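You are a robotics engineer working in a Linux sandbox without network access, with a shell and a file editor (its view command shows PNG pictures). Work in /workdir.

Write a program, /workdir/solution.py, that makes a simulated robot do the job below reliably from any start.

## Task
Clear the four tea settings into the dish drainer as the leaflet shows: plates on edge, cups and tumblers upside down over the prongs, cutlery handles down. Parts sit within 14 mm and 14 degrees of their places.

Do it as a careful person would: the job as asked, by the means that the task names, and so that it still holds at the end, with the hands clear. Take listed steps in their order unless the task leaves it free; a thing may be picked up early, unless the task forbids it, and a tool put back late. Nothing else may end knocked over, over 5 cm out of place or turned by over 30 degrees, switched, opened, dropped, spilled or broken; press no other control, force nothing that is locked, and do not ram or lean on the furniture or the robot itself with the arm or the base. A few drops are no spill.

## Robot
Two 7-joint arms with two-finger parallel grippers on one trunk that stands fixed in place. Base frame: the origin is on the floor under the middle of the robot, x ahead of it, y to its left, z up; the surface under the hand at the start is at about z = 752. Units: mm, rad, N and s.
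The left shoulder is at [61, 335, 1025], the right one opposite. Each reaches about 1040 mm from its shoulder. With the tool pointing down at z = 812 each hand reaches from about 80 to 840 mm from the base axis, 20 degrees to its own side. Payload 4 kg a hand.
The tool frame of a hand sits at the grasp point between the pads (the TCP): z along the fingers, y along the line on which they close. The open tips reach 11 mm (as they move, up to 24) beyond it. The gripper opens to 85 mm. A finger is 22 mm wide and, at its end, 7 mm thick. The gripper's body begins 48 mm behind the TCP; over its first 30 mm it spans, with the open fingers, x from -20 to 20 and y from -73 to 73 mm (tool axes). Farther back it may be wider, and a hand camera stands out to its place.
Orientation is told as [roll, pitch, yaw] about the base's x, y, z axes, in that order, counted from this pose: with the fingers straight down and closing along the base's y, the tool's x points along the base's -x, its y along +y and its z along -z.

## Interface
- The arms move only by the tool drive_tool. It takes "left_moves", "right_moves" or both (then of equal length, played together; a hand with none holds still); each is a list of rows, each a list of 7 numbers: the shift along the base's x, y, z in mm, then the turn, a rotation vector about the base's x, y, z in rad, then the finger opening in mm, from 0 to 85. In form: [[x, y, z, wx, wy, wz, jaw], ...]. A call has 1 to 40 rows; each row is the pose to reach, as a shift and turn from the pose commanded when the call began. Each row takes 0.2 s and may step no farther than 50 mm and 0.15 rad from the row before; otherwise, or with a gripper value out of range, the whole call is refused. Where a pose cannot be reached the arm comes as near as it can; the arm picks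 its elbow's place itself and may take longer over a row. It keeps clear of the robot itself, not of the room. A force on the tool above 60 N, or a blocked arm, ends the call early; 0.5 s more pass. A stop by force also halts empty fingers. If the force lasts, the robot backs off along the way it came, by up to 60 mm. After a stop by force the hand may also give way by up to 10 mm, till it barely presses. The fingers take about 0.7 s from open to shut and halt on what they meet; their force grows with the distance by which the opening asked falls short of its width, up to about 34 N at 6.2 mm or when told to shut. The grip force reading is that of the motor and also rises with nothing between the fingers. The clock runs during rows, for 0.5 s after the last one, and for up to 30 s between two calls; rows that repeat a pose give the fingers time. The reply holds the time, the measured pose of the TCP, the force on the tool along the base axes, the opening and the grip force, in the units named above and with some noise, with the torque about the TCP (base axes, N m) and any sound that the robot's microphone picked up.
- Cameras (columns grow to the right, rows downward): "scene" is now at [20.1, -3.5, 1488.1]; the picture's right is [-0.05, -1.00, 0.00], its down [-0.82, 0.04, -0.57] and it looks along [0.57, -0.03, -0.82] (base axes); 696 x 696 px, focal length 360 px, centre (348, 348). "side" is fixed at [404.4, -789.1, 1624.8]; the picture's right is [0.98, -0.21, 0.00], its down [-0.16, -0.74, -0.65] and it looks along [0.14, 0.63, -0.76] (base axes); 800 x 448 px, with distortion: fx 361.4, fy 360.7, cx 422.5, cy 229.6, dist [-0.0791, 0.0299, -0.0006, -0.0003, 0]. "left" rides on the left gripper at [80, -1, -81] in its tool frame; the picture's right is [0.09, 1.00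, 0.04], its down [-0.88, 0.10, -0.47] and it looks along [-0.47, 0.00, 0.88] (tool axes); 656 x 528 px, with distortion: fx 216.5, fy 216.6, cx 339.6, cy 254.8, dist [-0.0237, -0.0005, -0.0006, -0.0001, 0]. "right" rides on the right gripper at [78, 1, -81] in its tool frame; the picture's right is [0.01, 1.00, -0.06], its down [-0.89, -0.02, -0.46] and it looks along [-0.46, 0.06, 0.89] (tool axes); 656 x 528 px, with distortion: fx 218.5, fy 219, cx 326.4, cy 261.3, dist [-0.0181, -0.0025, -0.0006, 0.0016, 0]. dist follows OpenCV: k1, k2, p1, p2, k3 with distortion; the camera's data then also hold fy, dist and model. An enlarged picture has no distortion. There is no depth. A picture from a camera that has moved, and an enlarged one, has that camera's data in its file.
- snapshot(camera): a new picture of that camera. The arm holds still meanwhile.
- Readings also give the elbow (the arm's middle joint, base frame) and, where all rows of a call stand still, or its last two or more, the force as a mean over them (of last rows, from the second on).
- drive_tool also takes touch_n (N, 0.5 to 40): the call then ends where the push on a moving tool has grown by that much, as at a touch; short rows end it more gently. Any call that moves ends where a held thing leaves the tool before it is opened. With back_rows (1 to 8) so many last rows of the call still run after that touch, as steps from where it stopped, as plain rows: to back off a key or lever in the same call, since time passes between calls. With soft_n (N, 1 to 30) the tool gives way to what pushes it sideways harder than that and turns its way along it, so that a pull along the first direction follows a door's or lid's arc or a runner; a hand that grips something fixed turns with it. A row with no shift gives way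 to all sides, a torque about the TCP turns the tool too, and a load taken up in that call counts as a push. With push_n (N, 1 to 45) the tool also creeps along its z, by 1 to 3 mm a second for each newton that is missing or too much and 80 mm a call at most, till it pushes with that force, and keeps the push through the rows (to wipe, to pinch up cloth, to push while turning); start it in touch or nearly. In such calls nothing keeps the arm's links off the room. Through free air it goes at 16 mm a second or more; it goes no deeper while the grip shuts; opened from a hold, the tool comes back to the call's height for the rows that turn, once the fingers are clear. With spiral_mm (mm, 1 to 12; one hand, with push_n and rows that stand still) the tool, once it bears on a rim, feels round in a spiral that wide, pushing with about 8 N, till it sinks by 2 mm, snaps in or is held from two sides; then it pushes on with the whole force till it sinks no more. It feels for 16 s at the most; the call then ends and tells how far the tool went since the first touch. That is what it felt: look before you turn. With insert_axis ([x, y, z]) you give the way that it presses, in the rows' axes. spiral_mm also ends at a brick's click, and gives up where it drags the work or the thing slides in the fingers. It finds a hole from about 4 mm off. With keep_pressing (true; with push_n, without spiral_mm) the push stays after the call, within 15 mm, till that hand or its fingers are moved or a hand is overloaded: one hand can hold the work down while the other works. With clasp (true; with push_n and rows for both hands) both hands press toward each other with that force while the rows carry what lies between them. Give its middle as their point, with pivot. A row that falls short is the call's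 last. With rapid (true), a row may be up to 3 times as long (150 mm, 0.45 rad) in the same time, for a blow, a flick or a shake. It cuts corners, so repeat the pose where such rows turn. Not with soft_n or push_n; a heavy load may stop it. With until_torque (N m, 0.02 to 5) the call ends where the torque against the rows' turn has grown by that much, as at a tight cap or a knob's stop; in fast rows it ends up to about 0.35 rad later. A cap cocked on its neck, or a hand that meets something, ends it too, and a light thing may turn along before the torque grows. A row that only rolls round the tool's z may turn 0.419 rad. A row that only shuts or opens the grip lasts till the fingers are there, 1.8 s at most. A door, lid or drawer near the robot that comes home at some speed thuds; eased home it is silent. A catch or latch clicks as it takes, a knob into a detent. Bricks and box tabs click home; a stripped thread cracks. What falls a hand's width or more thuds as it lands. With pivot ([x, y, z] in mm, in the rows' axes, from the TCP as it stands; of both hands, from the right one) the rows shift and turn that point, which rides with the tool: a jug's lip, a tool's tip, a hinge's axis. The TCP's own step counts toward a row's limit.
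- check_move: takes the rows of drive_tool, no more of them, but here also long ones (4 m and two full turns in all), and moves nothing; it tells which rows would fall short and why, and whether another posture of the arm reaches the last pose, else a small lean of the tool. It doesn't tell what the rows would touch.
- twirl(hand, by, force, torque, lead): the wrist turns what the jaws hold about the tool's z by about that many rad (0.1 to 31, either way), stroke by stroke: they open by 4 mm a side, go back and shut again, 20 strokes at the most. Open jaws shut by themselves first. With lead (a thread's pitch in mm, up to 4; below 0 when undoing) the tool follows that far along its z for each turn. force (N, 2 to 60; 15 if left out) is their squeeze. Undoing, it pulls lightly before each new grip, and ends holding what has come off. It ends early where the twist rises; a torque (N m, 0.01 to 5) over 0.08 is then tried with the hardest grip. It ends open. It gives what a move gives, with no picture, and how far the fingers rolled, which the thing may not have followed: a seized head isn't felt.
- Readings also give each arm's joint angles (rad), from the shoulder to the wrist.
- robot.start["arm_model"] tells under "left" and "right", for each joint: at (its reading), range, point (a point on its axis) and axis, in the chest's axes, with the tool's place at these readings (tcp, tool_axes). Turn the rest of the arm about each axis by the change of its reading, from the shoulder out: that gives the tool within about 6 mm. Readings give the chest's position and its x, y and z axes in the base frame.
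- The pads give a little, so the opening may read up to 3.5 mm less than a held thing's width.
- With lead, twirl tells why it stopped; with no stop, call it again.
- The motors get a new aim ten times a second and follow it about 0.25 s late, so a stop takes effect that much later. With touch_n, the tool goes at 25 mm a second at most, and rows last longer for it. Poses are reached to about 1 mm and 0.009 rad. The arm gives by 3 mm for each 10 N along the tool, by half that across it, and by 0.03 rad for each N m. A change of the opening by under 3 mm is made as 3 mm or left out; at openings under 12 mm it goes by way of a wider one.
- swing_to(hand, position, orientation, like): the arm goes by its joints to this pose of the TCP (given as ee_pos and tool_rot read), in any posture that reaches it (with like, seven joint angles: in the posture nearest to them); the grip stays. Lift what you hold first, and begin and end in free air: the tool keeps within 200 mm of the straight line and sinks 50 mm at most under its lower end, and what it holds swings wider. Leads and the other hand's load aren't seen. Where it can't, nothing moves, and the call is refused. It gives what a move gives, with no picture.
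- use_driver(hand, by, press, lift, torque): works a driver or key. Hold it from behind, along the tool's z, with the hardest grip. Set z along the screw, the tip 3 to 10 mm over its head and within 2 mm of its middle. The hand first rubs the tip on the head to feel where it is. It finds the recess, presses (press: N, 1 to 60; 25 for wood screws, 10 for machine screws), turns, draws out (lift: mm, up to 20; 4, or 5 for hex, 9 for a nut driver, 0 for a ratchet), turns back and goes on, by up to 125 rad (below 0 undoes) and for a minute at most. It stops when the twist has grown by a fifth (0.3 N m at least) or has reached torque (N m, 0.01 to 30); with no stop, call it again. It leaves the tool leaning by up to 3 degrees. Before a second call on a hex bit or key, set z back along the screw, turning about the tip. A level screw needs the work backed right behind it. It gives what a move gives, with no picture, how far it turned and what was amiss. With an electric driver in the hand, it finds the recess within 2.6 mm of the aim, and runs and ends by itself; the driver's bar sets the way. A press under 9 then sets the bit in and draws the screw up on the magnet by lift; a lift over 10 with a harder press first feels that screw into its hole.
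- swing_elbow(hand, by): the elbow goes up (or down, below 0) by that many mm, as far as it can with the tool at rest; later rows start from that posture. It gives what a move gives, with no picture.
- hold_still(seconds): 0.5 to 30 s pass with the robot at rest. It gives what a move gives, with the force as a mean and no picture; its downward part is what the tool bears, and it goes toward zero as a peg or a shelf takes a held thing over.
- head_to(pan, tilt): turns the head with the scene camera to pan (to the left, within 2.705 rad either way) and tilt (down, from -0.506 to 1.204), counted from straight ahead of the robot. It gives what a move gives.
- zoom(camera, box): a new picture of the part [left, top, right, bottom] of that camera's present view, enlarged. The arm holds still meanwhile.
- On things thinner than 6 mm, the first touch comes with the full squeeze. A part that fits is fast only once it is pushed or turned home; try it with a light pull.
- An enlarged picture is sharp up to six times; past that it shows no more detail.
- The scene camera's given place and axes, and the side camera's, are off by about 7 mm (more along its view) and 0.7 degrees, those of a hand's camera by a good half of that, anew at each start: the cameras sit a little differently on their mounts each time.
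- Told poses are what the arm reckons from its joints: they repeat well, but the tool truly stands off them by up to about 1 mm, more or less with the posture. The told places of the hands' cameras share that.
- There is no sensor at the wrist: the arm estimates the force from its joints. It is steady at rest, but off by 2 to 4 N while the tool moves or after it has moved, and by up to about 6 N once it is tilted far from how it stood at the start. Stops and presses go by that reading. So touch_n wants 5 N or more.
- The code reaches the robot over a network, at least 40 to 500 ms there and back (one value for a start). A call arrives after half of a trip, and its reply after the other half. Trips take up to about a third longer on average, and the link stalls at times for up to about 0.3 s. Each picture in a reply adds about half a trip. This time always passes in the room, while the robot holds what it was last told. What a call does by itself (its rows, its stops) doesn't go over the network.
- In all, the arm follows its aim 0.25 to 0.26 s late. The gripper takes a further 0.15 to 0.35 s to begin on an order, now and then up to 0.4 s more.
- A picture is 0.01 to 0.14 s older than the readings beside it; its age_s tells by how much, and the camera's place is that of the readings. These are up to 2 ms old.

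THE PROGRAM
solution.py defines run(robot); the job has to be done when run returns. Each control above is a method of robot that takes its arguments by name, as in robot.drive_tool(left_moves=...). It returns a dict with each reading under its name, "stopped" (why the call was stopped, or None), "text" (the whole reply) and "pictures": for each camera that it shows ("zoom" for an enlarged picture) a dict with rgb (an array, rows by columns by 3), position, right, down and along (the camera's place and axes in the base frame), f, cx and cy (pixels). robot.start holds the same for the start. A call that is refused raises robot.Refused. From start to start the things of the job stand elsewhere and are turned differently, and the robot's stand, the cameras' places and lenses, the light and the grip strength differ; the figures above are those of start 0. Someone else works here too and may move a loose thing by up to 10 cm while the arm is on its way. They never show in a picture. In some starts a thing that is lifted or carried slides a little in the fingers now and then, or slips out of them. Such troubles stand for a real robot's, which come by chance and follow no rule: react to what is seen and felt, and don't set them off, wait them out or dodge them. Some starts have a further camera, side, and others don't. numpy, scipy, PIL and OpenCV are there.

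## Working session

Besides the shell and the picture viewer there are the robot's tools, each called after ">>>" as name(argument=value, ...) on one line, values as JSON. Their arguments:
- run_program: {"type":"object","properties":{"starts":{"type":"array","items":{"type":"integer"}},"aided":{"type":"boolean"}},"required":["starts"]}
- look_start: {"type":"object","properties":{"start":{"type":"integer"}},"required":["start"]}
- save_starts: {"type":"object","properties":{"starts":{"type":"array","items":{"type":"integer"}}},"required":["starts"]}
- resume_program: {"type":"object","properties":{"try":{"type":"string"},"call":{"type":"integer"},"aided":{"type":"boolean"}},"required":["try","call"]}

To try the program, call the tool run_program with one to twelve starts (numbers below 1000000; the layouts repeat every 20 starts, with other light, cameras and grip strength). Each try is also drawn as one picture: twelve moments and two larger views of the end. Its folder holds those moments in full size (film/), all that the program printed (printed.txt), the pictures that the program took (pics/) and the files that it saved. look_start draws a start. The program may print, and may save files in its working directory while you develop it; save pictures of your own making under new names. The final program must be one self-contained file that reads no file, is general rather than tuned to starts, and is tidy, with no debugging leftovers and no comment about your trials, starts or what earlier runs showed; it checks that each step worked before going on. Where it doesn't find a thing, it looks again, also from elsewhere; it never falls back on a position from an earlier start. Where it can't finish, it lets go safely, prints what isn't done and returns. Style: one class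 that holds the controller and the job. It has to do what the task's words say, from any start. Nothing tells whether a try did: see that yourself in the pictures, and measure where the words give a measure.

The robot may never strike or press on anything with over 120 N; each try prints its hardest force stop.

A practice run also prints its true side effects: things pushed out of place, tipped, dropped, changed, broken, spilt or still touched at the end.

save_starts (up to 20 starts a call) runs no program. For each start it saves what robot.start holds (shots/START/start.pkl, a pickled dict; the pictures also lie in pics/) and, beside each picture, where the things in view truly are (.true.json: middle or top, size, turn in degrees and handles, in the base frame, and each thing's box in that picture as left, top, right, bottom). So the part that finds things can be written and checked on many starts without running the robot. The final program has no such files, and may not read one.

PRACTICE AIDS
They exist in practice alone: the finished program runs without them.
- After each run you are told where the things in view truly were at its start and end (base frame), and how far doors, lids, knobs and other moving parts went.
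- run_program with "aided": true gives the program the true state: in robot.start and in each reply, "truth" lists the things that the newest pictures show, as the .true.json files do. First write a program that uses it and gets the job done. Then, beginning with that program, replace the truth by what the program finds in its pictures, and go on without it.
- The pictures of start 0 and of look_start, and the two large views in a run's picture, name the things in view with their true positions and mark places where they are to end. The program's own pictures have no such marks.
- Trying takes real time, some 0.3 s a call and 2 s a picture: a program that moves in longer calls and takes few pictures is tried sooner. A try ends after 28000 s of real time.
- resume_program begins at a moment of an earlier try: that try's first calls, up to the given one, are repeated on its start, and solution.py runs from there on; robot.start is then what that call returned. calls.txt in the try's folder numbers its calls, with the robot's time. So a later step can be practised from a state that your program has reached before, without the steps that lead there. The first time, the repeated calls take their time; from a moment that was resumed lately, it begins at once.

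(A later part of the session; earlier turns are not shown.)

```bash
cd /workdir; cat src/a_head.py src/c_see.py
```

```text
"""Clears four tea settings into the dish drainer with two arms.

Lengths are in mm and angles in rad; poses are 4 x 4 matrices in the base frame.
Sizes of the crockery and the drainer are nominal and are multiplied by the scale
measured on the cutlery block. The drainer's own frame lies on the table under its
middle, with u to the right, v away from the robot and z up.
"""
from functools import cache
from itertools import islice, product
from types import SimpleNamespace as Record

import cv2
import numpy as np
from scipy import ndimage
from scipy.optimize import least_squares
from scipy.spatial.transform import Rotation

HANDS = ("left", "right")
OTHER = {"left": "right", "right": "left"}
SIDE = {"left": 1.0, "right": -1.0}
EX, EY, EZ = np.eye(3)
DOWN = np.diag([-1.0, 1.0, -1.0])
DEG = np.pi / 180
STRIDE, TWIST = 45.0, 0.13
CAMERA_DOUBT = {"scene": (8.0, 0.014), "left": (4.0, 0.007), "right": (4.0, 0.007)}

ROUGH_TABLE = 752.0
HOLE_U = (-177.0, -133.0, -89.0, -45.0)
HOLE_V = {"fork": -61.1, "spoon": -108.9}
HOLE_RADIUS, HOLE_TOP, HOLE_FLOOR = 8.6, 67.7, 10.0
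TRAY = np.array([(-210.0, -143.0, 0.0), (210.0, 143.0, 3.0)])
BLOCK = np.array([(-197.0, -128.0, 0.0), (-26.0, -42.0, HOLE_TOP)])
SLOT_U = (-174.0, -126.4, -78.6, -31.0)
SLOT_V, SLOT_Z, PEG_TOP = 53.2, 90.0, 95.6
PRONG_U = {"tumbler": 48.0, "cup": 138.6}
PRONG_TOP = {"tumbler": 57.0, "cup": 44.0}
PRONG_V = (100.5, 34.0, -33.0, -100.0)
RACK_FLOOR = 10.0

# Crockery: origin under the foot, z to the mouth, x to the handle; circles are (radius, z).
ROUND = {"plate": Record(mouth=(74.5, 16.3), foot=(42.0, 0.0), rings=((70.8, 16.9), (64.7, 16.2))),
         "cup": Record(mouth=(25.1, 53.8), foot=(23.5, 2.0), rings=((23.0, 53.4),)),
         "tumbler": Record(mouth=(23.3, 77.4), foot=(20.8, 2.0), rings=((21.9, 76.8),))}
HANDLE = np.array([(26, 0, 42.7), (30, 0, 42.9), (34.5, 0, 43), (38.5, 0, 41.3), (40.5, 0, 37), (40.5, 0, 31),
                   (40.5, 0, 26), (38.5, 0, 21), (33.5, 0, 17.8), (29.5, 0, 16.8), (25.5, 0, 15.8)])
# A ring that shows white from above and blue from beneath: radius, both heights, least sine of the view's slope.
WHITE_RING = {"plate": (67.7, 16.5, 13.5, 0.5), "cup": (13.0, 53.8, 0.0, 0.35)}
BRIM_SLOPE = 16.5 * DEG
VESSELS = ("cup", "tumbler")

# Cutlery: origin in the middle, x to the head, z to the hollow side; rows are (x, half width, z).
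CUTLERY = {"fork": np.array([(-67.3, 0, -4.9), (-66, 2.7, -5), (-63, 3.9, -5.2), (-54, 3.8, -5.7), (-42, 3.4, -4.8),
                             (-29, 2.8, -3.1), (-4, 1.9, -0.6), (8, 1.9, 0.1), (12, 2.8, 0), (20, 6.3, -0.8),
                             (26, 8, -2.6), (32, 8.5, -4.9), (36, 8.4, -5.7), (42, 8.2, -6.1), (48, 8, -4.8),
                             (58, 7.8, 0.6), (67.3, 7.4, 7)]),
           "spoon": np.array([(-59.2, 0, -5), (-58.2, 2.6, -5.1), (-55.7, 3.7, -5.4), (-46, 3.6, -5.5), (-26, 2.9, -2.7),
                              (-2, 2, 2.8), (13, 1.8, 5.6), (19.7, 2.6, 5.1), (24.3, 7, 4), (30.3, 10.8, 3.4),
                              (38.3, 12.1, 3.2), (46.3, 10.9, 3.5), (53.3, 7.8, 4.1), (57.8, 3.6, 4.7), (59.2, 0, 4.8)])}
# Lines past the ends and beside the neck, along which the edges of a wire would go on but not those of cutlery.
BLANKS = {"fork": (((-70, 3.6, -5), (-100, 3.6, -5)), ((70, 7.4, 7), (95, 7.4, 7)), ((70, 3, 7), (95, 3, 7)),
                   ((-30, 8.2, -3), (10, 8.2, -1))),
          "spoon": (((-62, 3.4, -5), (-92, 3.4, -5)), ((62, 3.4, 5), (77, 3.4, 5)), ((-15, 11.5, 1), (15, 11.5, 3)))}
# Only the few edges that run across a slim piece tell where it lies lengthwise, so they count for more.
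CROSSWISE_WEIGHT = 3.0
# The back of the spoon's bowl is what this map makes of the unit sphere below z = -0.6.
BOWL = np.array([(23.8, 0, 0, 40.3), (0, 14.8, 0, 0), (0.3, 0, 19.5, 15.3), (0, 0, 0, 1)])
HEIGHT_ON_PLATE = {"fork": 21.3, "spoon": 19.7}
HEIGHT_ASTRAY = 15.0
OFFSET_IN_HOLE, LEAN_IN_HOLE, PLAY_IN_HOLE = 3.3, 3.5 * DEG, {"fork": 5.0, "spoon": 0.6}

LEAFLET_STEPS = (("spoon", "fork"), ("plate",), ("cup", "tumbler"))
KINDS = sum(LEAFLET_STEPS, ())
SEATED_MM, SEATED_RAD = 12.0, 12.5 * DEG
# Pictures tell the roll of a slim, shiny piece only roughly, so it counts for less.
ROLL_TRUST = {"fork": 0.6, "spoon": 0.4}
FOUND, SURE, CERTAIN = 0.36, 0.48, 0.65
SIGHTS = ((0.0, -0.65), (0.55, -0.15), (-0.55, -0.15))
GUESSES = 20000
PARKING = ((400, 360), (370, 480), (270, 600), (130, 680))
TRIES = 15


def unit(v):
    v = np.asarray(v, float)
    return v / np.maximum(np.linalg.norm(v, axis=-1, keepdims=True), 1e-9)


def turn(axis, angle):
    """Rotation matrices about one axis, for one angle or many."""
    x, y, z = unit(axis)
    k = np.array([[0, -z, y], [z, 0, -x], [-y, x, 0]])
    angle = np.asarray(angle, float)[..., None, None]
    return np.eye(3) + np.sin(angle) * k + (1 - np.cos(angle)) * (k @ k)


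def pose(position=(0, 0, 0), rotation=np.eye(3)):
    """One pose, or many from rows of positions and rotations."""
    matrix = np.zeros(np.broadcast_shapes(np.shape(position)[:-1], np.shape(rotation)[:-2]) + (4, 4))
    matrix[..., :3, :3], matrix[..., :3, 3], matrix[..., 3, 3] = rotation, position, 1
    return matrix


def axes(z, x):
    """The rotation with this z axis and an x axis as near to x as can be."""
    z = unit(z)
    y = unit(np.cross(z, x))
    return np.column_stack([np.cross(y, z), y, z])


def moved(poses, shift):
    return pose(poses[..., :3, 3] + shift, poses[..., :3, :3])


def carry(poses, points):
    """Points given in the frame of each pose, in the outer frame."""
    points = np.asarray(points, float)
    if points.ndim == 1:
        return poses[..., :3, :3] @ points + poses[..., :3, 3]
    return points @ np.swapaxes(poses[..., :3, :3], -1, -2) + poses[..., None, :3, 3]


def difference(start, end):
    """The shift and the rotation vector that lead from one pose to the other."""
    twist = Rotation.from_matrix(end[:3, :3] @ start[:3, :3].T).as_rotvec()
    return np.r_[end[:3, 3] - start[:3, 3], twist]


def nudged(start, change):
    """The inverse of difference."""
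    rotation = Rotation.from_rotvec(change[..., 3:]).as_matrix()
    return pose(start[..., :3, 3] + change[..., :3], rotation @ start[..., :3, :3])


def heading(angle):
    return np.stack([np.cos(angle), np.sin(angle), np.zeros_like(angle)], -1)


def middle_of(kind):
    return EZ * ROUND[kind].mouth[1] / 2 if kind in ROUND else np.zeros(3)


def edge_of(kind):
    """Points along one edge of a piece of cutlery."""
    rows = CUTLERY[kind]
    x = np.union1d(rows[:, 0], np.arange(-50.0, 10, 10))
    return np.stack([x, np.interp(x, rows[:, 0], rows[:, 1]), np.interp(x, rows[:, 0], rows[:, 2])], 1)


def required(result, trouble):
    if not result:
        raise RuntimeError(trouble)
    return result


inverse = np.linalg.inv
length = np.linalg.norm


class Dishwasher:
    """The controller of both arms and the job that they do."""

    def __init__(self, robot):
        self.robot = robot
        self.state = dict(robot.start)
        self.aim = {hand: self.tool(hand) for hand in HANDS}
        self.jaw = {hand: min(85.0, self.state[hand + "_opening"]) for hand in HANDS}
        self.held = {hand: None for hand in HANDS}
        self.arm = {hand: self.read_arm(hand) for hand in HANDS}
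        self.mount = {hand: inverse(self.tool(hand)) @ self.told_pose(robot.start["pictures"][hand])
                      for hand in HANDS}
        self.lens = dict(robot.start["pictures"])
        self.camera_error = {name: np.eye(4) for name in CAMERA_DOUBT}
        self.rack = None
        self.scale = 1.0
        self.table = ROUGH_TABLE
        self.grey = {}
        self.things = [Record(kind=kind, pose=None, last=None, place=None, grip=None, width=0.0, picker=None,
                              votes=0.0, tries=0) for kind in KINDS for _ in range(4)]
        self.furniture = []
        self.first_survey = None
        self.aside = {}
        self.variety = 0.0
        self.random = np.random.default_rng(0)

    # -------------------------------------------------------------------- pictures

    @staticmethod
    def told_pose(picture):
        rotation = np.column_stack([picture["right"], picture["down"], picture["along"]])
        return pose(picture["position"], Rotation.from_matrix(rotation).as_matrix())

    def view_of(self, camera, picture, told=None):
        told = self.told_pose(picture) if told is None else told
        return Record(camera=camera, rgb=picture["rgb"].astype(np.float32), told=told,
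                      pose=told @ self.camera_error[camera], distortion=picture.get("dist", (0, 0, 0, 0, 0)),
                      focal=np.array([picture["f"], picture.get("fy", picture["f"])]),
                      centre=np.array([picture["cx"], picture["cy"]]) - 0.5, maps={},
                      arms=[self.body_balls(hand, self.joints(hand)[None], loaded=False) for hand in HANDS])

    @staticmethod
    def project(view, points):
        local = (points - view.pose[:3, 3]) @ view.pose[:3, :3]
        flat = np.clip(local[..., :2] / np.maximum(local[..., 2:], 1.0), -2, 2)
        if any(view.distortion):
            k1, k2, p1, p2, k3 = view.distortion
            x, y = flat[..., 0], flat[..., 1]
            r = np.minimum(x * x + y * y, 3.5)
            gain = 1 + r * (k1 + r * (k2 + r * k3))
            flat = np.stack([x * gain + 2 * p1 * x * y + p2 * (r + 2 * x * x),
                             y * gain + 2 * p2 * x * y + p1 * (r + 2 * y * y)], -1)
        return flat * view.focal + view.centre

    @staticmethod
    def depth(view, points):
        return (points - view.pose[:3, 3]) @ view.pose[:3, 2]

    def sample(self, view, image, points):
        """The values that an image of this view has at a table of points."""
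        pixels = self.project(view, points).astype(np.float32)
        return cv2.remap(image, pixels, None, cv2.INTER_LINEAR, borderMode=cv2.BORDER_REPLICATE)

    def zoom(self, camera, box):
        reply = self.robot.zoom(camera=camera, box=[int(edge) for edge in box])
        self.seen = reply.get("truth", [])  # DEBUG
        self.keep_view(camera, reply["pictures"]["zoom"])  # DEBUG
        return self.view_of(camera, reply["pictures"]["zoom"])

    def look(self, camera, points=None, margin=0.0):
        """A new view: enlarged on the points and a margin round them, or else the whole picture."""
        if points is not None:
            told = self.tool(camera) @ self.mount[camera] if camera in HANDS else None
            whole = self.view_of(camera, self.lens[camera], told)
            around = margin * np.r_[whole.pose[:3, :3].T, -whole.pose[:3, :3].T]
            pixels = self.project(whole, (np.reshape(points, (-1, 1, 3)) + around).reshape(-1, 3))
            size = np.array(whole.rgb.shape[1::-1])
            low, high = np.clip(pixels.min(0), 0, size), np.clip(pixels.max(0), 0, size)
            if (high - low).min() > 12:
                return self.zoom(camera, (*low, *high))
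        self.lens[camera] = self.robot.snapshot(camera=camera)["pictures"][camera]
        return self.view_of(camera, self.lens[camera])

    def survey(self):
        """One sharp view of the whole table from the head, pieced together, with the arms always aside alike."""
        for hand in self.inner_first():
            self.travel(self.aside.setdefault(hand, self.plan_parking(hand, PARKING[1])))
        view = self.view_of("scene", self.lens["scene"])
        height, width = view.rgb.shape[:2]
        side, top = width // 4, height // 2 - width // 4
        view.focal, view.centre = 4 * view.focal, 4 * (view.centre - (0, top))
        view.rgb, view.distortion = np.zeros((8 * side, 16 * side, 3), np.float32), ()
        for x, y in product(range(0, 4 * side, side), (top, top + side)):
            self.paste(self.zoom("scene", (x, y, x + side, y + side)), view)
        self.prepare(view)
        return view

    @staticmethod
    def paste(part, whole):
        gain = whole.focal / part.focal
        cv2.warpAffine(part.rgb, np.c_[np.diag(gain), whole.centre - gain * part.centre], whole.rgb.shape[1::-1],
                       whole.rgb, borderMode=cv2.BORDER_TRANSPARENT)

    @staticmethod
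    def grid(frame, half_x, half_y, step):
        x, y = np.meshgrid(np.arange(-half_x, half_x + 1e-6, step), np.arange(-half_y, half_y + 1e-6, step))
        return carry(frame, np.stack([x, y, 0 * x], -1))

    # ------------------------------------------------------- finding the drainer

    @staticmethod
    def holes():
        return np.array([(u, v, HOLE_TOP) for v in HOLE_V.values() for u in HOLE_U])

    def darkness(self, view, grid, step):
        """How much darker a hole-sized disc is than the ring round it, at each point of a grid."""
        shade = np.log(self.sample(view, view.rgb, grid).mean(2) + 25)
        size = int(14 / step)
        apart = step * np.hypot(*np.ogrid[-size:size + 1, -size:size + 1])
        disc, ring = (apart < 6.5).astype(np.float32), ((apart > 11) & (apart < 14)).astype(np.uint8)
        return cv2.erode(cv2.blur(shade, (3, 3)), ring) - cv2.filter2D(shade, -1, disc / disc.sum())

    def match_holes(self, view, frame, reach, angles):
        """The best match of the eight holes in a level plane: its strength, its angle and the holes' places."""
        step = 1.5
        grid = self.grid(frame, reach + 90, reach + 60, step)
        dark = np.clip(cv2.dilate(self.darkness(view, grid, step), np.ones((3, 3))), 0, 0.5)
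        dark = cv2.GaussianBlur(dark, (0, 0), 1)
        matches = []
        for angle, size in product(angles, (0.95, 0.98, 1.01, 1.04)):
            pattern = size * (self.holes() - self.holes().mean(0)) @ turn(EZ, angle).T
            total = sum(np.roll(dark, -np.round(hole[1::-1] / step).astype(int), (0, 1)) for hole in pattern)
            best = np.unravel_index(np.argmax(total), total.shape)
            matches.append((total[best] / 8, angle, grid[best] + pattern @ frame[:3, :3].T))
        return max(matches, key=lambda match: match[0])

    def hole_middle(self, view, guess):
        """The middle of the round rim near the guess, or None where no whole rim shows."""
        rays = np.array([heading(a) for a in np.arange(48) * 7.5 * DEG])
        radii = np.arange(4, 13.5, 0.1)
        for _ in range(2):
            shade = self.sample(view, view.rgb, guess + rays[:, None] * radii[:, None]).mean(2)
            rim = rays[:, :2] * radii[np.argmax(ndimage.gaussian_filter1d(shade, 3, order=1), 1), None]
            circle = least_squares(lambda c: length(rim - c[:2], axis=1) - c[2], (0, 0, HOLE_RADIUS),
                                   loss="cauchy", f_scale=0.4)
            guess = guess + np.r_[circle.x[:2], 0]
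        whole = np.mean(np.abs(circle.fun) < 0.6) > 0.7 and abs(circle.x[2] - HOLE_RADIUS) < 1.2
        return guess if whole else None

    def sight_holes(self, view):
        """The holes of the cutlery block that a view shows, and their pixels."""
        frame = self.rack @ pose(self.scale * self.holes().mean(0))
        middles = [self.hole_middle(view, guess) for guess in self.match_holes(view, frame, 35, (0,))[2]]
        shown = [k for k, middle in enumerate(middles) if middle is not None]
        if len(shown) < 6:
            return []
        return [(view, self.holes()[shown], self.project(view, np.array([middles[k] for k in shown])))]

    def adjust(self, sightings):
        """Fits the drainer's place and size, the cameras' mounting errors and the arms' offsets to the sightings."""
        cameras = list(self.camera_error)
        spread = np.r_[30, 30, 12, 0.1, 0.04, np.repeat([CAMERA_DOUBT[camera] + (1.0,) for camera in cameras], 3)]
        first = np.r_[self.rack[:3, 3], np.arctan2(self.rack[1, 0], self.rack[0, 0]), 1, np.zeros(27)]

        def misfit(x):
            values = first + x * spread
            self.rack, self.table, self.scale = pose(values[:3], turn(EZ, values[3])), values[2], values[4]
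            errors, offsets = [0.15 * x], {}
            for camera, error in zip(cameras, values[5:].reshape(-1, 9)):
                self.camera_error[camera], offsets[camera] = nudged(np.eye(4), error[:6]), error[6:]
            for view, holes, pixels in sightings:
                view.pose = view.told @ self.camera_error[view.camera]
                points = carry(self.rack, self.scale * holes) + offsets[view.camera]
                distance = length(points.mean(0) - view.pose[:3, 3])
                errors.append(((self.project(view, points) - pixels) * distance / view.focal).ravel())
            return np.concatenate(errors)

        errors = misfit(least_squares(misfit, np.zeros(len(first)), loss="soft_l1").x)
        return np.sqrt(np.mean(errors[len(first):] ** 2))

    def adjust_head(self, rough, fine):
        """Corrects the head's camera so that what it showed at the rough points comes to lie at the fine ones."""
        view = self.view_of("scene", self.lens["scene"])
        pixels = self.project(view, np.array(rough))

        def misfit(x):
            self.camera_error["scene"] = nudged(np.eye(4), x * np.repeat(CAMERA_DOUBT["scene"], 3))
            view.pose = view.told @ self.camera_error["scene"]
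            return np.r_[0.3 * x, 2.5 * (self.project(view, np.array(fine)) - pixels).ravel()]

        misfit(least_squares(misfit, np.zeros(6), loss="soft_l1").x)
        errors = misfit(least_squares(misfit, np.zeros(6), loss="soft_l1").x)  # DEBUG
        self.log("rack", self.rack[:3, 3], "%.3f" % self.scale, "misfit %.2f" % errors[6:].std(), len(rough))  # DEBUG

    def find_drainer(self):
        """Finds the drainer roughly, from the head, and returns the sighting."""
        frame = pose((480, 110, ROUGH_TABLE + HOLE_TOP), turn(EZ, -90 * DEG))
        for pan, reach in ((0.0, 190), (0.2, 300), (-0.2, 300)):
            self.state.update(self.robot.head_to(pan=pan, tilt=0.95))
            self.look("scene")
            view = self.look("scene", self.grid(frame, reach + 90, reach + 60, 30))
            strength, angle, holes = self.match_holes(view, frame, reach, np.arange(-30, 31, 2) * DEG)
            rotation = turn(EZ, angle - 90 * DEG)
            self.rack = pose(holes.mean(0) - rotation @ self.holes().mean(0), rotation)
            sightings = self.sight_holes(view)
            if sightings:
                self.adjust(sightings)
                return sightings
        raise RuntimeError("the dish drainer is not in sight")

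    def viewpoint(self, hand, target, distance, rotation, sight=(0.0, -0.1)):
        """The tool pose with this rotation from which the hand's camera shows the target so far right and down."""
        return pose(target - rotation @ carry(self.mount[hand], distance * np.r_[sight, 1]), rotation)

    def calibrate(self):
        """Looks at the cutlery block from several sides with each hand."""
        sightings = self.find_drainer()
        for hand in HANDS:
            count = len(sightings)
            for spin, lean, bearing, distance in ((0, 25, 0, 300), (50, 38, -60, 230), (100, 12, 0, 210),
                                                  (150, 30, 40, 260), (100, 30, 0, 300), (20, 20, -30, 250)):
                if len(sightings) == count + 4:
                    break
                target = carry(self.rack, self.scale * self.holes().mean(0))
                outward = unit((target - self.arm[hand].points[0]) * [1, 1, 0])
                ways, costs = [], []
                for more_spin, more_lean, part in product((0, -25, 25), (0, 10, 20), (1, 0.5, 0)):
                    hinge = np.cross(turn(EZ, SIDE[hand] * bearing * part * DEG) @ outward, EZ)
                    rotation = (turn(hinge, (lean + more_lean) * DEG)
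                                @ turn(EZ, SIDE[hand] * (spin + more_spin) * DEG) @ DOWN)
                    ways.append([self.viewpoint(hand, target, distance, rotation)])
                    costs.append(abs(more_spin) / 25 + more_lean / 10 + 2 * (1 - part))
                low = self.hand_gap(hand, np.array(ways)[:, 0], self.jaw[hand], self.solids()) < 40
                plan = self.choose(hand, ways, np.where(low, np.inf, costs))
                if plan:
                    self.travel(plan)
                    self.drive(hand, self.aim[hand], rest=2)
                    sightings += self.sight_holes(self.look(hand, carry(self.rack, self.scale * self.holes()), 40))
                    self.adjust(sightings)
            self.park(hand)
            if len(sightings) < count + 3:
                raise RuntimeError(f"the {hand} camera does not see the cutlery block")
        if self.adjust(sightings) > 1.0:
            raise RuntimeError("the views of the cutlery block do not agree")
        for view, holes, _ in sightings:
            between = carry(self.rack, self.scale * (holes + [14, 0, 0]))
            self.grey[view.camera] = np.median(self.sample(view, view.rgb, between[None])[0], 0)

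    def find_leaflet(self):
        """Finds the bright card behind the drainer, so that the arms keep clear of it."""
        view = self.look("scene")
        shade = cv2.dilate(np.log(view.rgb.mean(2) + 25), np.ones((3, 3)))
        places = self.grid(pose(self.rack[:3, 3] + (270, -100, 0)), 110, 200, 8).reshape(-1, 1, 3)
        frames = pose(places, turn(EZ, np.arange(-21, 22, 3) * DEG) @ turn(EY, 30 * DEG)).reshape(-1, 4, 4)
        inside, outside = ([(0, y, margin) for y in range(-190, 191, 38)]
                           + [(0, y, z) for y in (margin - 210, 210 - margin) for z in (40, 80, 120, 160)]
                           for margin in (12, -12))
        bright, dark = (self.sample(view, shade, carry(frames, points)) for points in (inside, outside))
        frame = frames[np.argmax(np.clip(bright - dark, 0, 0.6).mean(1))]
        self.furniture = [self.box(frame, (-8, -222, 0), (200, 222, 310))]
        self.log("leaflet", frame[:3, 3], np.arctan2(-frame[0, 1], frame[1, 1]) / DEG)  # DEBUG
```

```bash
cd /workdir; cat src/d_match.py
```

```text
    # ------------------------------------------------------------ matching outlines

    def prepare(self, view):
        """Adds to a view its maps of colour, of edge directions and of how far it sees past the arms."""
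        smooth = cv2.GaussianBlur(view.rgb, (0, 0), 1.1)
        grey = self.grey[view.camera]
        red, green, blue = np.moveaxis(np.log(smooth * (grey.mean() / grey) + 8), 2, 0)
        bluish = np.clip((blue - red - 0.12) / 0.15, 0, 1) * np.clip((green - red) / 0.06, 0, 1)
        yellow = np.clip((green - blue - 0.45) / 0.25, 0, 1) * np.clip((0.55 - red + green) / 0.15, 0, 1)
        level = cv2.blur(smooth, (25, 25)) + 30
        dx, dy = (cv2.Sobel(smooth, -1, *order, scale=1 / 8) / level for order in ((1, 0), (0, 1)))
        doubled = np.dstack([(dx * dx - dy * dy).mean(2), (2 * dx * dy).mean(2)])
        power = length(doubled, axis=2)
        floor = 4 * np.median(power) + 1e-4
        view.maps = {"plate": bluish, "cup": bluish, "tumbler": yellow,
                     "fork": 1 - bluish, "spoon": 1 - bluish, "drainer": 1 - bluish,
                     "edges": doubled / (cv2.dilate(power, np.ones((5, 5))) + floor)[..., None]}
        view.open = np.full(power.shape, 1e4, np.float32)
        points, radii = np.concatenate([arm[0][0] for arm in view.arms]), np.concatenate([arm[1] for arm in view.arms])
        depths, pixels = self.depth(view, points), self.project(view, points).astype(int)
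        for k in np.argsort(-depths):
            if depths[k] > 2 * radii[k]:
                size = int((radii[k] + 1) * view.focal[0] / depths[k])
                cv2.circle(view.open, pixels[k].tolist(), size, float(depths[k]), -1)
        view.clear = view.open.copy()

    @staticmethod
    def edge_map(view, blur):
        """The edge directions of a view, spread over about this many pixels."""
        blur = 2 ** (round(2 * np.log2(np.clip(blur, 0.7, 16))) / 2)
        if blur not in view.maps:
            spread = cv2.GaussianBlur(view.maps["edges"], (0, 0), blur) * np.float32(np.hypot(blur, 1))
            view.maps[blur] = spread / np.sqrt(0.6 + 0.4 * (spread ** 2).sum(2, keepdims=True))
        return view.maps[blur]

    def contours(self, kind, poses, eye):
        """In a thing's own frame, the lines where it shows edges to an eye and points where it shows its colour."""
        eye = np.einsum("nij,ni->nj", poses[:, :3, :3], eye - poses[:, :3, 3]) / self.scale
        if kind in CUTLERY:
            _, beside, above = unit(eye * [0, 1, 1]).T[..., None, None]
            spine = edge_of(kind) * [1, 0, 1]
            across = edge_of(kind) * EY * np.sign(above) - 1.1 * beside * EZ
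            head = [(spine + part * across)[:, -5:] * (np.abs(above) > 0.3) for part in (-0.75, -0.39, 0.39, 0.75)]
            head.append(np.stack(head, 1)[:, :, 0])
            if kind == "spoon":
                sight = unit(carry(inverse(BOWL), eye))[:, None]
                level = unit(np.cross(sight, EZ))
                down = np.cross(sight, level)
                angles = np.arccos(0.6 / np.maximum(0.6, -down[..., 2:])) * np.linspace(-1, 1, 9)[:, None]
                head = [carry(BOWL, np.cos(angles) * down + np.sin(angles) * level)]
            return [spine + across, spine - across] + head, spine[None, 2:-5]
        if kind == "drainer":
            lines = [hole + HOLE_RADIUS * heading(np.arange(13) * 30 * DEG) for hole in self.holes()]
            for (left, near, _), (right, far, z) in (BLOCK, TRAY):
                corners = np.array([(left, near, z), (right, near, z), (right, far, z), (left, far, z)])
                lines += list(np.linspace(corners, np.roll(corners, 1, 0), 16, axis=1))
            return [line[None] for line in lines], self.holes()[None] + 14 * EX
        shape, (x, y, z) = ROUND[kind], eye.T
        mouth, foot = np.array(shape.mouth), np.array(shape.foot)
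        side = np.arccos(np.clip((foot[0] + (mouth[0] - foot[0]) * z / mouth[1]) / np.hypot(x, y), -1, 1))

        def arc(circle, span, count):
            angles = np.arctan2(y, x)[:, None] + span[:, None] * np.linspace(-1, 1, count)
            return circle[0] * heading(angles) + circle[1] * EZ

        rim = np.where(z > mouth[1], np.pi, side)
        walls = np.stack([arc(circle, side, 2) for circle in np.linspace(foot, mouth, 8)], 2)
        walls *= (np.sin(side) > 0.01)[:, None, None, None]
        lines = [arc(mouth, rim, 29), arc(foot, np.where(z < 0, np.pi, side), 25), walls[:, 0], walls[:, 1]]
        lines += [arc(ring, np.pi * (z > mouth[1] + 0.3 * np.hypot(x, y)), 25) for ring in shape.rings]
        if kind == "plate":
            return lines, arc((52, 12), rim, 20)
        skin = [arc(foot + part * (mouth - foot), 0.7 * side, 5) for part in (0.2, 0.5, 0.8)]
        return lines, np.concatenate(skin + [arc(mouth - (1.1, 0.3), rim, 12)], 1)

    def in_sight(self, view, kind, points):
        """The pixels of a table of points, and which of them nothing hides."""
        pixels = self.project(view, points).astype(np.float32)
        shown = cv2.remap(view.clear, pixels, None, cv2.INTER_NEAREST) > np.maximum(self.depth(view, points), 1)
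        if kind in CUTLERY:
            local = carry(inverse(self.rack), points) / self.scale
            shown &= ((local < BLOCK[0]) | (local > BLOCK[1] - 4)).any(2)
        return pixels, shown

    @staticmethod
    def alignment(edges, directions):
        """From 1 where edges run along these directions in a picture to -1 where they cross them."""
        dx, dy = np.moveaxis(unit(directions), -1, 0)
        return -edges[..., 0] * (dx * dx - dy * dy) - edges[..., 1] * 2 * dx * dy

    def wrong_end(self, view, kind, poses):
        """Counts the points of a thing's white ring that show the colour of its other end, and all those in sight."""
        if kind not in WHITE_RING:
            return np.zeros((2, len(poses)))
        radius, top, bottom, least = WHITE_RING[kind]
        slope = np.einsum("ni,ni->n", poses[:, :3, 2], unit(view.pose[:3, 3] - carry(poses, (top + bottom) / 2 * EZ)))
        ring = radius * heading(np.arange(12) * 30 * DEG) + np.where(slope > 0, top, bottom)[:, None, None] * EZ
        pixels, shown = self.in_sight(view, kind, carry(poses, self.scale * ring))
        blue = cv2.remap(view.maps[kind], pixels, None, cv2.INTER_LINEAR)
        shown &= np.abs(slope[:, None]) > least
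        return (np.abs(blue - (slope[:, None] < 0)) * shown).sum(1), shown.sum(1)

    def trace(self, view, kind, poses, lines, blur):
        """For each piece of some lines on a thing: how well an edge runs along it, its weight in sight and in all."""
        points = np.concatenate(lines, 1)
        joined = np.concatenate([np.arange(line.shape[1]) > 0 for line in lines])[1:]
        pixels, shown = self.in_sight(view, kind, carry(poses, self.scale * points))
        middles, steps = (pixels[:, 1:] + pixels[:, :-1]) / 2, np.diff(pixels, axis=1)
        density = view.focal[0] / length(poses[:, :3, 3] - view.pose[:3, 3], axis=1).mean()
        edges = cv2.remap(self.edge_map(view, blur * density), middles, None, cv2.INTER_LINEAR)
        weight = joined * length(steps, axis=2) / density
        if kind in CUTLERY:
            weight = weight * (1 + CROSSWISE_WEIGHT * np.abs(unit(np.diff(points, axis=1))[..., 1]))
        return self.alignment(edges, steps), weight * (shown[:, 1:] & shown[:, :-1]), weight

    def match(self, views, kind, poses, blur=1.0):
        """For each pose of a thing: how well its edges and its colours show, and how much of it is in sight."""
        sums = np.zeros((7, len(poses)))
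        blanks = [np.linspace(*ends, 4)[None] * (1, side, 1) for ends in BLANKS.get(kind, ()) for side in (1, -1)]
        lying = (np.abs(poses[:, 2, 0]) < 0.8) & (poses[:, 2, 3] < self.table + 110)
        for view in views:
            lines, skin = self.contours(kind, poses, view.pose[:3, 3])
            aligned, shown, weight = self.trace(view, kind, poses, lines, blur)
            pixels, clear = self.in_sight(view, kind, carry(poses, self.scale * skin))
            colour = cv2.remap(view.maps[kind], pixels, None, cv2.INTER_LINEAR)
            parts = (aligned * shown, shown, weight, colour * clear, clear)
            sums += [*(part.sum(1) for part in parts), *self.wrong_end(view, kind, poses)]
            if "unchanged" in view.maps:
                sums[5:] += (cv2.remap(view.maps["unchanged"], pixels, None, cv2.INTER_LINEAR) * clear).sum(1), clear.sum(1)
            if blanks and lying.any():
                aligned, shown, _ = self.trace(view, kind, poses, blanks, blur)
                sums[0] -= (np.maximum(aligned, 0) * shown).sum(1) * lying
        sums[2] += 1e-6
        edge, colour, wrong = sums[0] / (0.75 * sums[1] + 0.25 * sums[2]), *(sums[3::2] / (sums[4::2] + 1))
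        return Record(score=edge * (0.3 + 0.7 * np.sqrt(colour)) * (1 - 0.7 * wrong ** 2), shown=sums[1] / sums[2])

    def scores(self, views, kind, poses, blur):
        return np.concatenate([self.match(views, kind, part, blur).score
                               for part in np.array_split(np.array(poses), len(poses) // 1500 + 1)])

    def fit(self, views, kind, seeds, freedom, blur=3.0):
        """The pose that matches best near the seeds, at a cost that grows with the freedom it uses."""
        seeds, pivot = np.reshape(seeds, (-1, 4, 4)), freedom.pivot
        changes, count, reach = np.zeros((len(seeds), 6)), 14 * np.count_nonzero(freedom.spread), 1.0
        while reach * blur > 0.125:
            draws = self.random.normal(size=(len(seeds), max(count, 200 // len(seeds)), 6))
            draws *= reach * self.random.choice([0.0, 0.3, 0.8], draws.shape) * (freedom.spread > 0)
            draws[:, 0] = 0
            draws = (draws + changes[:, None]).reshape(-1, 6)
            tried = nudged(np.eye(4), draws * freedom.spread) @ inverse(pivot)
            tried = np.repeat(seeds @ pivot, len(draws) // len(seeds), 0) @ tried
            scores = self.match(views, kind, tried, max(0.5, reach * blur)).score - 0.005 * (draws ** 2).sum(1)
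            scores = scores.reshape(len(seeds), -1)
            order = np.argsort(-scores.max(1))[:max(1, int(0.75 * len(seeds)))]
            best = order * scores.shape[1] + scores.argmax(1)[order]
            seeds, changes, reach = seeds[order], draws[best], 0.78 * reach
        return tried[best[0]]

    def outline(self, view, thing):
        lines = self.contours(thing.kind, thing.pose[None], view.pose[:3, 3])[0]
        return [self.project(view, carry(thing.pose, self.scale * line[0])).astype(np.int32) for line in lines]

    @staticmethod
    def pixels_across(view, point, width):
        return int(width * view.focal[0] / length(point - view.pose[:3, 3])) + 1

    def cover(self, view, image, thing, margin):
        """Blanks a thing and a margin round it in an image of a view."""
        lines = self.outline(view, thing)
        border = np.r_[lines[0], lines[1][::-1]] if thing.kind in CUTLERY else cv2.convexHull(np.vstack(lines))
        cv2.fillPoly(image, [border], 0)
        cv2.polylines(image, [border, *lines[2:]], True, 0, self.pixels_across(view, self.middle(thing), 2 * margin))

    def mask(self, views, thing, also_behind=()):
        """Marks what the other things hide of this one, or all that they cover while its place is unknown."""
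        for view in views:
            if not view.maps:
                self.prepare(view)
            view.clear, eye = view.open.copy(), view.pose[:3, 3]
            distance = np.inf if thing.pose is None else length(self.middle(thing) - eye)
            for other in self.things:
                if other is thing or other.pose is None or self.depth(view, self.middle(other)) < 40:
                    continue
                lies_under = other.kind == "plate" and abs(other.pose[2, 2]) > 0.9 and thing.kind in CUTLERY
                if not lies_under and (length(self.middle(other) - eye) < distance or other.kind in also_behind):
                    self.cover(view, view.clear, other, 5 if "unchanged" in view.maps else 1.5)

    def middle(self, thing):
        return carry(thing.pose, self.scale * middle_of(thing.kind))

    def spot_handle(self, views, cup):
        """Turns a cup's pose about its axis to where the views so far show its handle: a blue bar with two edges."""
        spun = cup.pose @ pose(rotation=turn(EZ, np.arange(144) * 2.5 * DEG))
        points, body = carry(spun, self.scale * HANDLE), self.solids_of("cup", cup.pose)[:1]
        self.mask(views, cup, also_behind=("plate", "cup"))
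        for view in views:
            for line in self.outline(view, cup):
                cv2.polylines(view.clear, [line], False, 0, self.pixels_across(view, self.middle(cup), 2.5))
            sight = unit(view.pose[:3, 3] - points)
            across = unit(np.cross(np.gradient(points, axis=1), sight))
            pixels, shown = self.in_sight(view, "cup", points)
            shown &= self.gap(points[:, :, None] + sight[:, :, None] * np.arange(3, 70, 2)[:, None], 0, body) > 0
            blue, *beside = (self.sample(view, view.maps["cup"], points + k * across) for k in (0, -6, 6))
            edge_map = self.edge_map(view, self.pixels_across(view, self.middle(cup), 0.6))
            edges = sum(self.sample(view, edge_map, points + k * across) for k in (-2.8, 2.8))
            signs = ((blue - 0.5) * (1 - np.minimum(*beside))
                     + 0.3 * (blue * self.alignment(edges, np.gradient(pixels, axis=1)) - 0.4))
            cup.votes = 0.85 * cup.votes + (signs * shown).mean(1)
        best = np.argmax(ndimage.gaussian_filter1d(cup.votes, 1.5, mode="wrap"))
        cup.pose, cup.votes = spun[best], np.roll(cup.votes, -best)
```

```bash
cd /workdir; cat src/e_find.py
```

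```text
    # ------------------------------------------------------------ finding the things

    def freedom(self, kind, frame, shifts, turns, pivot=None):
        """The shifts and turns open to a thing at this pose: about a pivot, or else its middle and the base's axes."""
        pivot = pose(carry(frame, self.scale * middle_of(kind))) if pivot is None else pivot
        return Record(pivot=inverse(frame) @ pivot, spread=np.r_[shifts, turns])

    def candidates(self, views, thing, poses, count):
        """The best few of many rough poses, each fitted to the views."""
        self.mask(views, thing)
        kind, poses = thing.kind, poses.reshape(-1, 4, 4)
        if not len(poses):
            return []
        scores = self.scores(views, kind, poses, 2.0 if kind in CUTLERY else 3.0)
        marks = carry(poses, [(-20, 0, 0), (20, 0, 0)] if kind in CUTLERY else [(0, 0, 0), (0, 0, 40)])
        found = []
        while len(found) < count and scores.max() > 0.15:
            best = np.argmax(scores)
            found.append(self.fit(views, kind, poses[best], self.freedom(kind, poses[best], (4, 4, 0), (0, 0, 0.07)), 2))
            scores[length(marks - marks[best], axis=2).max(1) < (7 if kind in CUTLERY else 14)] = 0
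        return found

    def likelihood(self, kind, poses):
        """Is nil for poses inside other things, and less for cutlery on its side, which any wire resembles."""
        room = self.gap(carry(poses, self.scale * middle_of(kind)[None]) + 3 * EZ, 0, self.solids())
        return (room > 12 * (kind in VESSELS)) * (1 - 0.15 * (kind in CUTLERY) * poses[:, 2, 1] ** 2)

    def assign(self, views, things, found, least=FOUND):
        """Gives the things the free candidate poses that match best, each hiding what it covers from the next."""
        while True:
            offers = []
            for thing in {thing.kind: thing for thing in things if thing.pose is None and found[thing.kind]}.values():
                self.mask(views, thing)
                poses = np.array(found[thing.kind])
                scores = self.match(views, thing.kind, poses, 1.2).score * self.likelihood(thing.kind, poses)
                offers.append((scores.max(), thing, poses[np.argmax(scores)]))
            score, thing, place = max(offers, key=lambda offer: offer[0], default=(0, None, None))
            if score < least:
                return
            thing.pose, thing.votes = place, 0.0
            if thing.kind == "cup":
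                self.spot_handle(views, thing)
            self.report("found", thing, score)  # DEBUG

    def forget(self, thing):
        thing.last, thing.pose, thing.place, thing.picker = self.middle(thing), None, None, None

    def unseen(self, kinds):
        return [thing for thing in self.things if thing.kind in kinds and thing.pose is None and thing.last is None]

    def look_from_above(self, hand, target, distance, margin, sight=(0.0, -0.1)):
        """A view of a target from a hand that has gone over it, by choice without hiding it from the head."""
        self.empty(hand)
        hinge = np.cross(target - self.arm[hand].points[0], EZ)
        options = list(product((0, 15, 30, 45), (0, 70), range(0, 360, 20)))
        ways = np.array([self.viewpoint(hand, target, distance + more,
                                        turn(hinge, lean * DEG) @ turn(EZ, spin * DEG) @ DOWN, sight)
                         for lean, more, spin in options])
        beam = self.ring(pose(target, axes(self.lens["scene"]["position"] - target, EY)), 0, 20, 0, 600)
        costs = np.array(options) @ [0.06, 0.03, 0] + (self.hand_gap(hand, ways, 85, [beam]) < 0)
        free = self.hand_gap(hand, ways, 85, self.solids()) > 35
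        self.travel(required(self.choose(hand, ways[:, None], np.where(free, costs, np.inf)),
                             f"the {hand} hand can't get over the place to be looked at"))
        self.drive(hand, self.aim[hand], rest=3)
        return self.look(hand, target, margin)

    def nearer_hand(self, point):
        return "left" if point[1] > 0 else "right"

    def refit(self, views, thing, freedom, others=None, trust=0.06):
        """Moves a thing to the best match near its pose or near other rough ones; tells whether there is one."""
        self.mask(views, thing)
        fitted = [self.fit(views, thing.kind, [thing.pose] * (1 if others is None else 4), freedom)]
        if others is not None:
            others = others.reshape(-1, 4, 4)
            seeds = others[np.argsort(-self.scores(views, thing.kind, others, 1.5))[:5]]
            fitted.append(self.fit(views, thing.kind, seeds, freedom, 1.5))
        scores = self.match(views, thing.kind, np.array(fitted)).score - trust * np.arange(len(fitted))
        old = thing.pose  # DEBUG
        if scores.max() > FOUND:
            thing.pose = fitted[np.argmax(scores)]
            if thing.kind == "cup":
                self.spot_handle(views, thing)
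        self.report("refit" if others is None else "FIT", thing, scores.max(), "d", difference(old @ pose(middle_of(thing.kind)), thing.pose @ pose(middle_of(thing.kind))) / [1, 1, 1, DEG, DEG, DEG], *([] if others is None else [np.argmax(scores)] + ["%.2f" % self.match([v], thing.kind, thing.pose[None]).score[0] for v in views]))  # DEBUG
        return scores.max() > FOUND

    def review(self, views, target):
        """Corrects the places of the target and of the things in good view near it; forgets those that are gone."""
        near = [thing for thing in self.things if self.is_waiting(thing) and thing is not target
                and length(self.middle(thing) - views[0].pose[:3, 3]) < (380 if thing.kind in ROUND else 330)]
        for thing in near + [target] * (target.pose is not None):
            self.mask(views, thing)
            if thing is target or self.match(views, thing.kind, thing.pose[None]).shown[0] > 0.7:
                spin = 0.05 * (thing.kind in CUTLERY or abs(thing.pose[2, 2]) < 0.9)
                if not self.refit(views, thing, self.freedom(thing.kind, thing.pose, (5, 5, 0), (0, 0, spin))):
                    self.forget(thing)

    def find_crockery(self, survey):
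        """Finds the plates, cups and tumblers that stand on either side of the drainer."""
        found = {kind: [] for kind in ROUND}
        for side in (-1, 1):
            places = self.grid(self.rack @ pose((side * 440, 0, 0)), 230, 310, 5)
            for thing in {thing.kind: thing for thing in self.unseen(ROUND)}.values():
                found[thing.kind] += self.candidates([survey], thing, pose(places), 7)
            self.assign([survey], self.unseen(ROUND), found)

    def find_cutlery(self, plate):
        """Looks closely at a plate for the pieces of cutlery that have not been seen yet."""
        centre = self.middle(plate)
        hand = self.nearer_hand(centre)
        view = self.look_from_above(hand, centre, 210, 85)
        self.review([self.look(hand, centre + SIDE[hand] * 80 * EY, 190)], plate)
        if plate.pose is None:
            return
        spins = plate.pose @ pose(rotation=turn(EZ, np.arange(0, 360, 3) * DEG))[:, None]
        offsets = np.array(list(product(np.arange(-12, 13, 4), np.arange(-40, 41, 2.5), [0])))
        pieces = list({thing.kind: thing for thing in self.unseen(CUTLERY)}.values())
        found = {piece.kind: self.candidates([view], piece, spins @ pose(
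            offsets + self.scale * HEIGHT_ON_PLATE[piece.kind] * EZ, turn(EY, 2 * DEG)), 4) for piece in pieces}
        self.assign([view], pieces, found)

    def mark_changes(self, survey, kind):
        """Takes out of a survey's maps what looks as it did in the first one, but for where such things were then."""
        now, before = (cv2.GaussianBlur(view.rgb, (0, 0), 1.8) for view in (survey, self.first_survey))
        exposure = np.median((now[::8, ::8] + 1) / (before[::8, ::8] + 1), (0, 1))
        now, before = np.log(now + 30), np.log(before * exposure + 30)
        shade = ndimage.median_filter((now - before)[4::8, 4::8], (13, 13, 1))
        before += cv2.resize(shade, before.shape[1::-1]) * (kind in CUTLERY)
        change = np.maximum(now - cv2.dilate(before, None), cv2.erode(before, None) - now).max(2)
        unchanged = np.clip(2 - change / 0.05, 0, 1).astype(np.float32)
        for thing in self.first_survey.things:
            if (thing.kind in CUTLERY) == (kind in CUTLERY):
                self.cover(survey, unchanged, thing, 3)
        change = 1 - cv2.erode(unchanged, np.ones((7, 7)))
        survey.maps.update({kind: survey.maps[kind] * change, "edges": survey.maps["edges"] * change[..., None],
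                            "unchanged": 1 - change})

    def resting_poses(self, view, kind, places):
        """Rough poses of a thing that lies at one of these places, where the view shows its colour."""
        if kind in CUTLERY:
            tilts = turn(EY, (-0.25, 0, 0.25) if "unchanged" in view.maps else (0,))[:, None]
            rests = pose(HEIGHT_ASTRAY * EZ, turn(EZ, np.arange(2, 360, 5) * DEG) @ tilts).reshape(-1, 4, 4)
            probes, slack = np.outer((-50, -30, -10, 10, 30), EX), 4
        else:
            radius, height = self.scale * np.array(ROUND[kind].mouth)
            lying = pose((-height / 2, 0, radius - 1), turn(EY, 90 * DEG))
            rests = np.r_[[np.eye(4)], pose(rotation=turn(EZ, np.arange(0, 180, 10) * DEG)) @ lying]
            rests = rests if kind in VESSELS else pose(np.outer((0, 33, 66, 100), EZ))
            probes, slack = middle_of(kind) + 0.7 * radius * heading(np.arange(4) * 90 * DEG), 24
        size = self.pixels_across(view, places.mean((0, 1)), slack)
        colour = cv2.dilate(view.maps[kind] * (view.clear > 5e3), np.ones((size, size)))
        poses = [moved(rest, places[np.mean([self.sample(view, colour, places + probe)
                                             for probe in carry(rest, probes)], 0) > 0.7]) for rest in rests]
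        return np.concatenate(poses + [self.places(kind)[:, 0]])

    def rolled(self, kind, poses, angle, at=0.0):
        """Poses turned about their x axes: through a vessel's middle, or through cutlery so far along it."""
        centre = pose(self.scale * (np.interp(at, *CUTLERY[kind].T[::2]) * EZ if kind in CUTLERY else middle_of(kind)))
        return poses @ centre @ pose(rotation=turn(EX, angle)) @ inverse(centre)

    def settle(self, views, kind, roughs):
        """The poses, any way up and at any height and tilt, that fit the close views best near rough ones."""
        centre, sight = pose(self.scale * middle_of(kind)), unit(views[0].pose[:3, 3] - roughs[0, :3, 3])
        spread = np.array((8, 2.5, 2.5, 0.08, 0.2, 0.08) if kind in CUTLERY else (4, 4, 4, 0.2, 0.2, 0))
        changes = nudged(np.eye(4), spread * self.random.normal(size=(GUESSES, 6)))
        tried = moved(self.random.choice(roughs, GUESSES) @ centre @ changes @ inverse(centre),
                      np.outer(self.random.triangular(-30, 0, 100, GUESSES), sight))
        for roll in range(0, 360, 90 if kind in CUTLERY else 180):
            poses = self.rolled(kind, tried, roll * DEG)
            seeds = poses[np.argsort(-self.scores(views[-3:], kind, poses, 2.0))[:20]]
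            yield self.fit(views[-3:], kind, seeds, Record(pivot=centre, spread=spread), 2)

    def search_in(self, views, thing, spot):
        """Looks closely, from three sides, at what resembles a thing most in the first view round a spot."""
        kind, places, finds = thing.kind, self.grid(pose(spot), 132, 132, 4), []
        self.mask(views, thing)
        found = np.array(self.candidates(views[:1], thing, self.resting_poses(views[0], kind, places), 8))
        promise = self.match(views, kind, found, 1.5).score if len(found) else np.zeros(1)
        self.log("SEARCH", kind, self.nview, promise * 100)  # DEBUG
        while promise.max() > 0.25 and len(finds) < 3 and all(score < SURE for score, _, _ in finds):
            rough = found[np.argmax(promise)]
            near = length(found[:, :3, 3] - rough[:3, 3], axis=1) < 40
            target = carry(rough, self.scale * middle_of(kind))
            close = [self.look_from_above(self.nearer_hand(target), target, 210, 100, sight) for sight in SIGHTS]
            self.review(close, thing)
            self.mask(views + close, thing)
            poses = list(self.settle(views + close, kind, found[near & (promise > 0.75 * promise.max())]))
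            finds.append((self.match(views + close, kind, np.array(poses), 1.2).score.max(), views + close, poses))
            self.log("  examined", self.nview, target, 100 * self.match(views + close, kind, np.array(poses), 1.2).score)  # DEBUG
            promise[near] = 0
        for _, seen_in, poses in sorted(finds, key=lambda find: -find[0]):
            self.assign(seen_in, [thing], {kind: poses}, FOUND if kind in CUTLERY and thing.last is not None else SURE)

    def search_around(self, views, thing, spot):
        self.search_in([self.look_from_above(self.nearer_hand(spot), spot + 20 * EZ, 240, 160)] + views, thing, spot)

    def search(self, thing):
        """Looks for a thing at its likely places and then all over the table, from the head and from a hand."""
        survey = self.survey()
        likely = [self.middle(plate) for plate in self.things if plate.kind == "plate" and self.is_waiting(plate)]
        spots = [spot for spot in self.grid(self.rack @ pose((0, 80, 0)), 500, 200, 200).reshape(-1, 3)
                 if self.gap(spot[None] + 30 * EZ, 0, self.furniture) > 20]
        if thing.last is not None:
            self.mark_changes(survey, thing.kind)
            likely, spots = [thing.last], sorted(spots, key=lambda spot: length(spot - thing.last))
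        ways = (self.search_in, self.search_around)
        for way, spot in (*product(ways, likely), *product(ways, spots)):
            if thing.pose is None:
                self.attempt(way, [survey], thing, np.r_[spot[:2], self.table])
        if thing.pose is None:
            thing.tries += TRIES // 2
            raise RuntimeError(f"a {thing.kind} is nowhere to be seen")

    @staticmethod
    def is_waiting(thing):
        return thing.pose is not None and thing.place is None

    def is_in_drainer(self, thing):
        return bool(np.all(np.abs(carry(inverse(self.rack), self.middle(thing)))[:2] < self.scale * TRAY[1, :2]))

    def check_drainer(self, hand):
        """Looks whether the drainer still stands where it did, and follows it with its load if it does not."""
        drainer = Record(kind="drainer", pose=self.rack)
        corners = carry(self.rack, list(product(*TRAY.T)))
        views = [self.look("scene", corners, 100)]
        self.mask(views, drainer)
        before = self.match(views, "drainer", self.rack[None], 2.0)
        self.log("  drainer %.2f %.2f" % (before.score[0], before.shown[0]))  # DEBUG
        if before.score[0] > SURE:
            return
        views.append(self.look(hand, corners, 100))
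        changes = product(*[np.arange(-108, 109, 4)] * 2, [0], [0], [0], np.arange(-24, 25, 2) * DEG)
        found = self.candidates(views, drainer, nudged(self.rack, np.array(list(changes))), 3)
        scores = self.match(views, "drainer", np.array([self.rack] + found)).score
        self.log("  drainer search", scores * 100)  # DEBUG
        if scores.max() > max(FOUND, scores[0] + 0.2):
            shift = found[np.argmax(scores) - 1] @ inverse(self.rack)
            self.rack = shift @ self.rack
            for thing in self.things:
                if thing.place is not None:
                    thing.pose = shift @ thing.pose
            raise RuntimeError("the drainer has been moved")

    def take_bearings(self):
        """Finds the drainer and the things, and sets the head's camera right by what the hands saw."""
        for hand in HANDS:
            self.park(hand)
        self.calibrate()
        self.find_leaflet()
        self.first_survey = self.survey()
        self.find_crockery(self.first_survey)
        rough = [(thing, self.middle(thing)) for thing in self.things if thing.pose is not None]
        for plate in self.things:
            if plate.kind == "plate" and plate.pose is not None:
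                self.find_cutlery(plate)
        self.first_survey.things = [Record(**vars(thing)) for thing in self.things if thing.pose is not None]
        pairs = [(point, self.middle(thing)) for thing, point in rough
                 if thing.pose is not None and 0 < length(self.middle(thing) - point) < 20]
        self.adjust_head(*zip(*pairs, *[(hole, hole) for hole in carry(self.rack, self.scale * self.holes())]))
```

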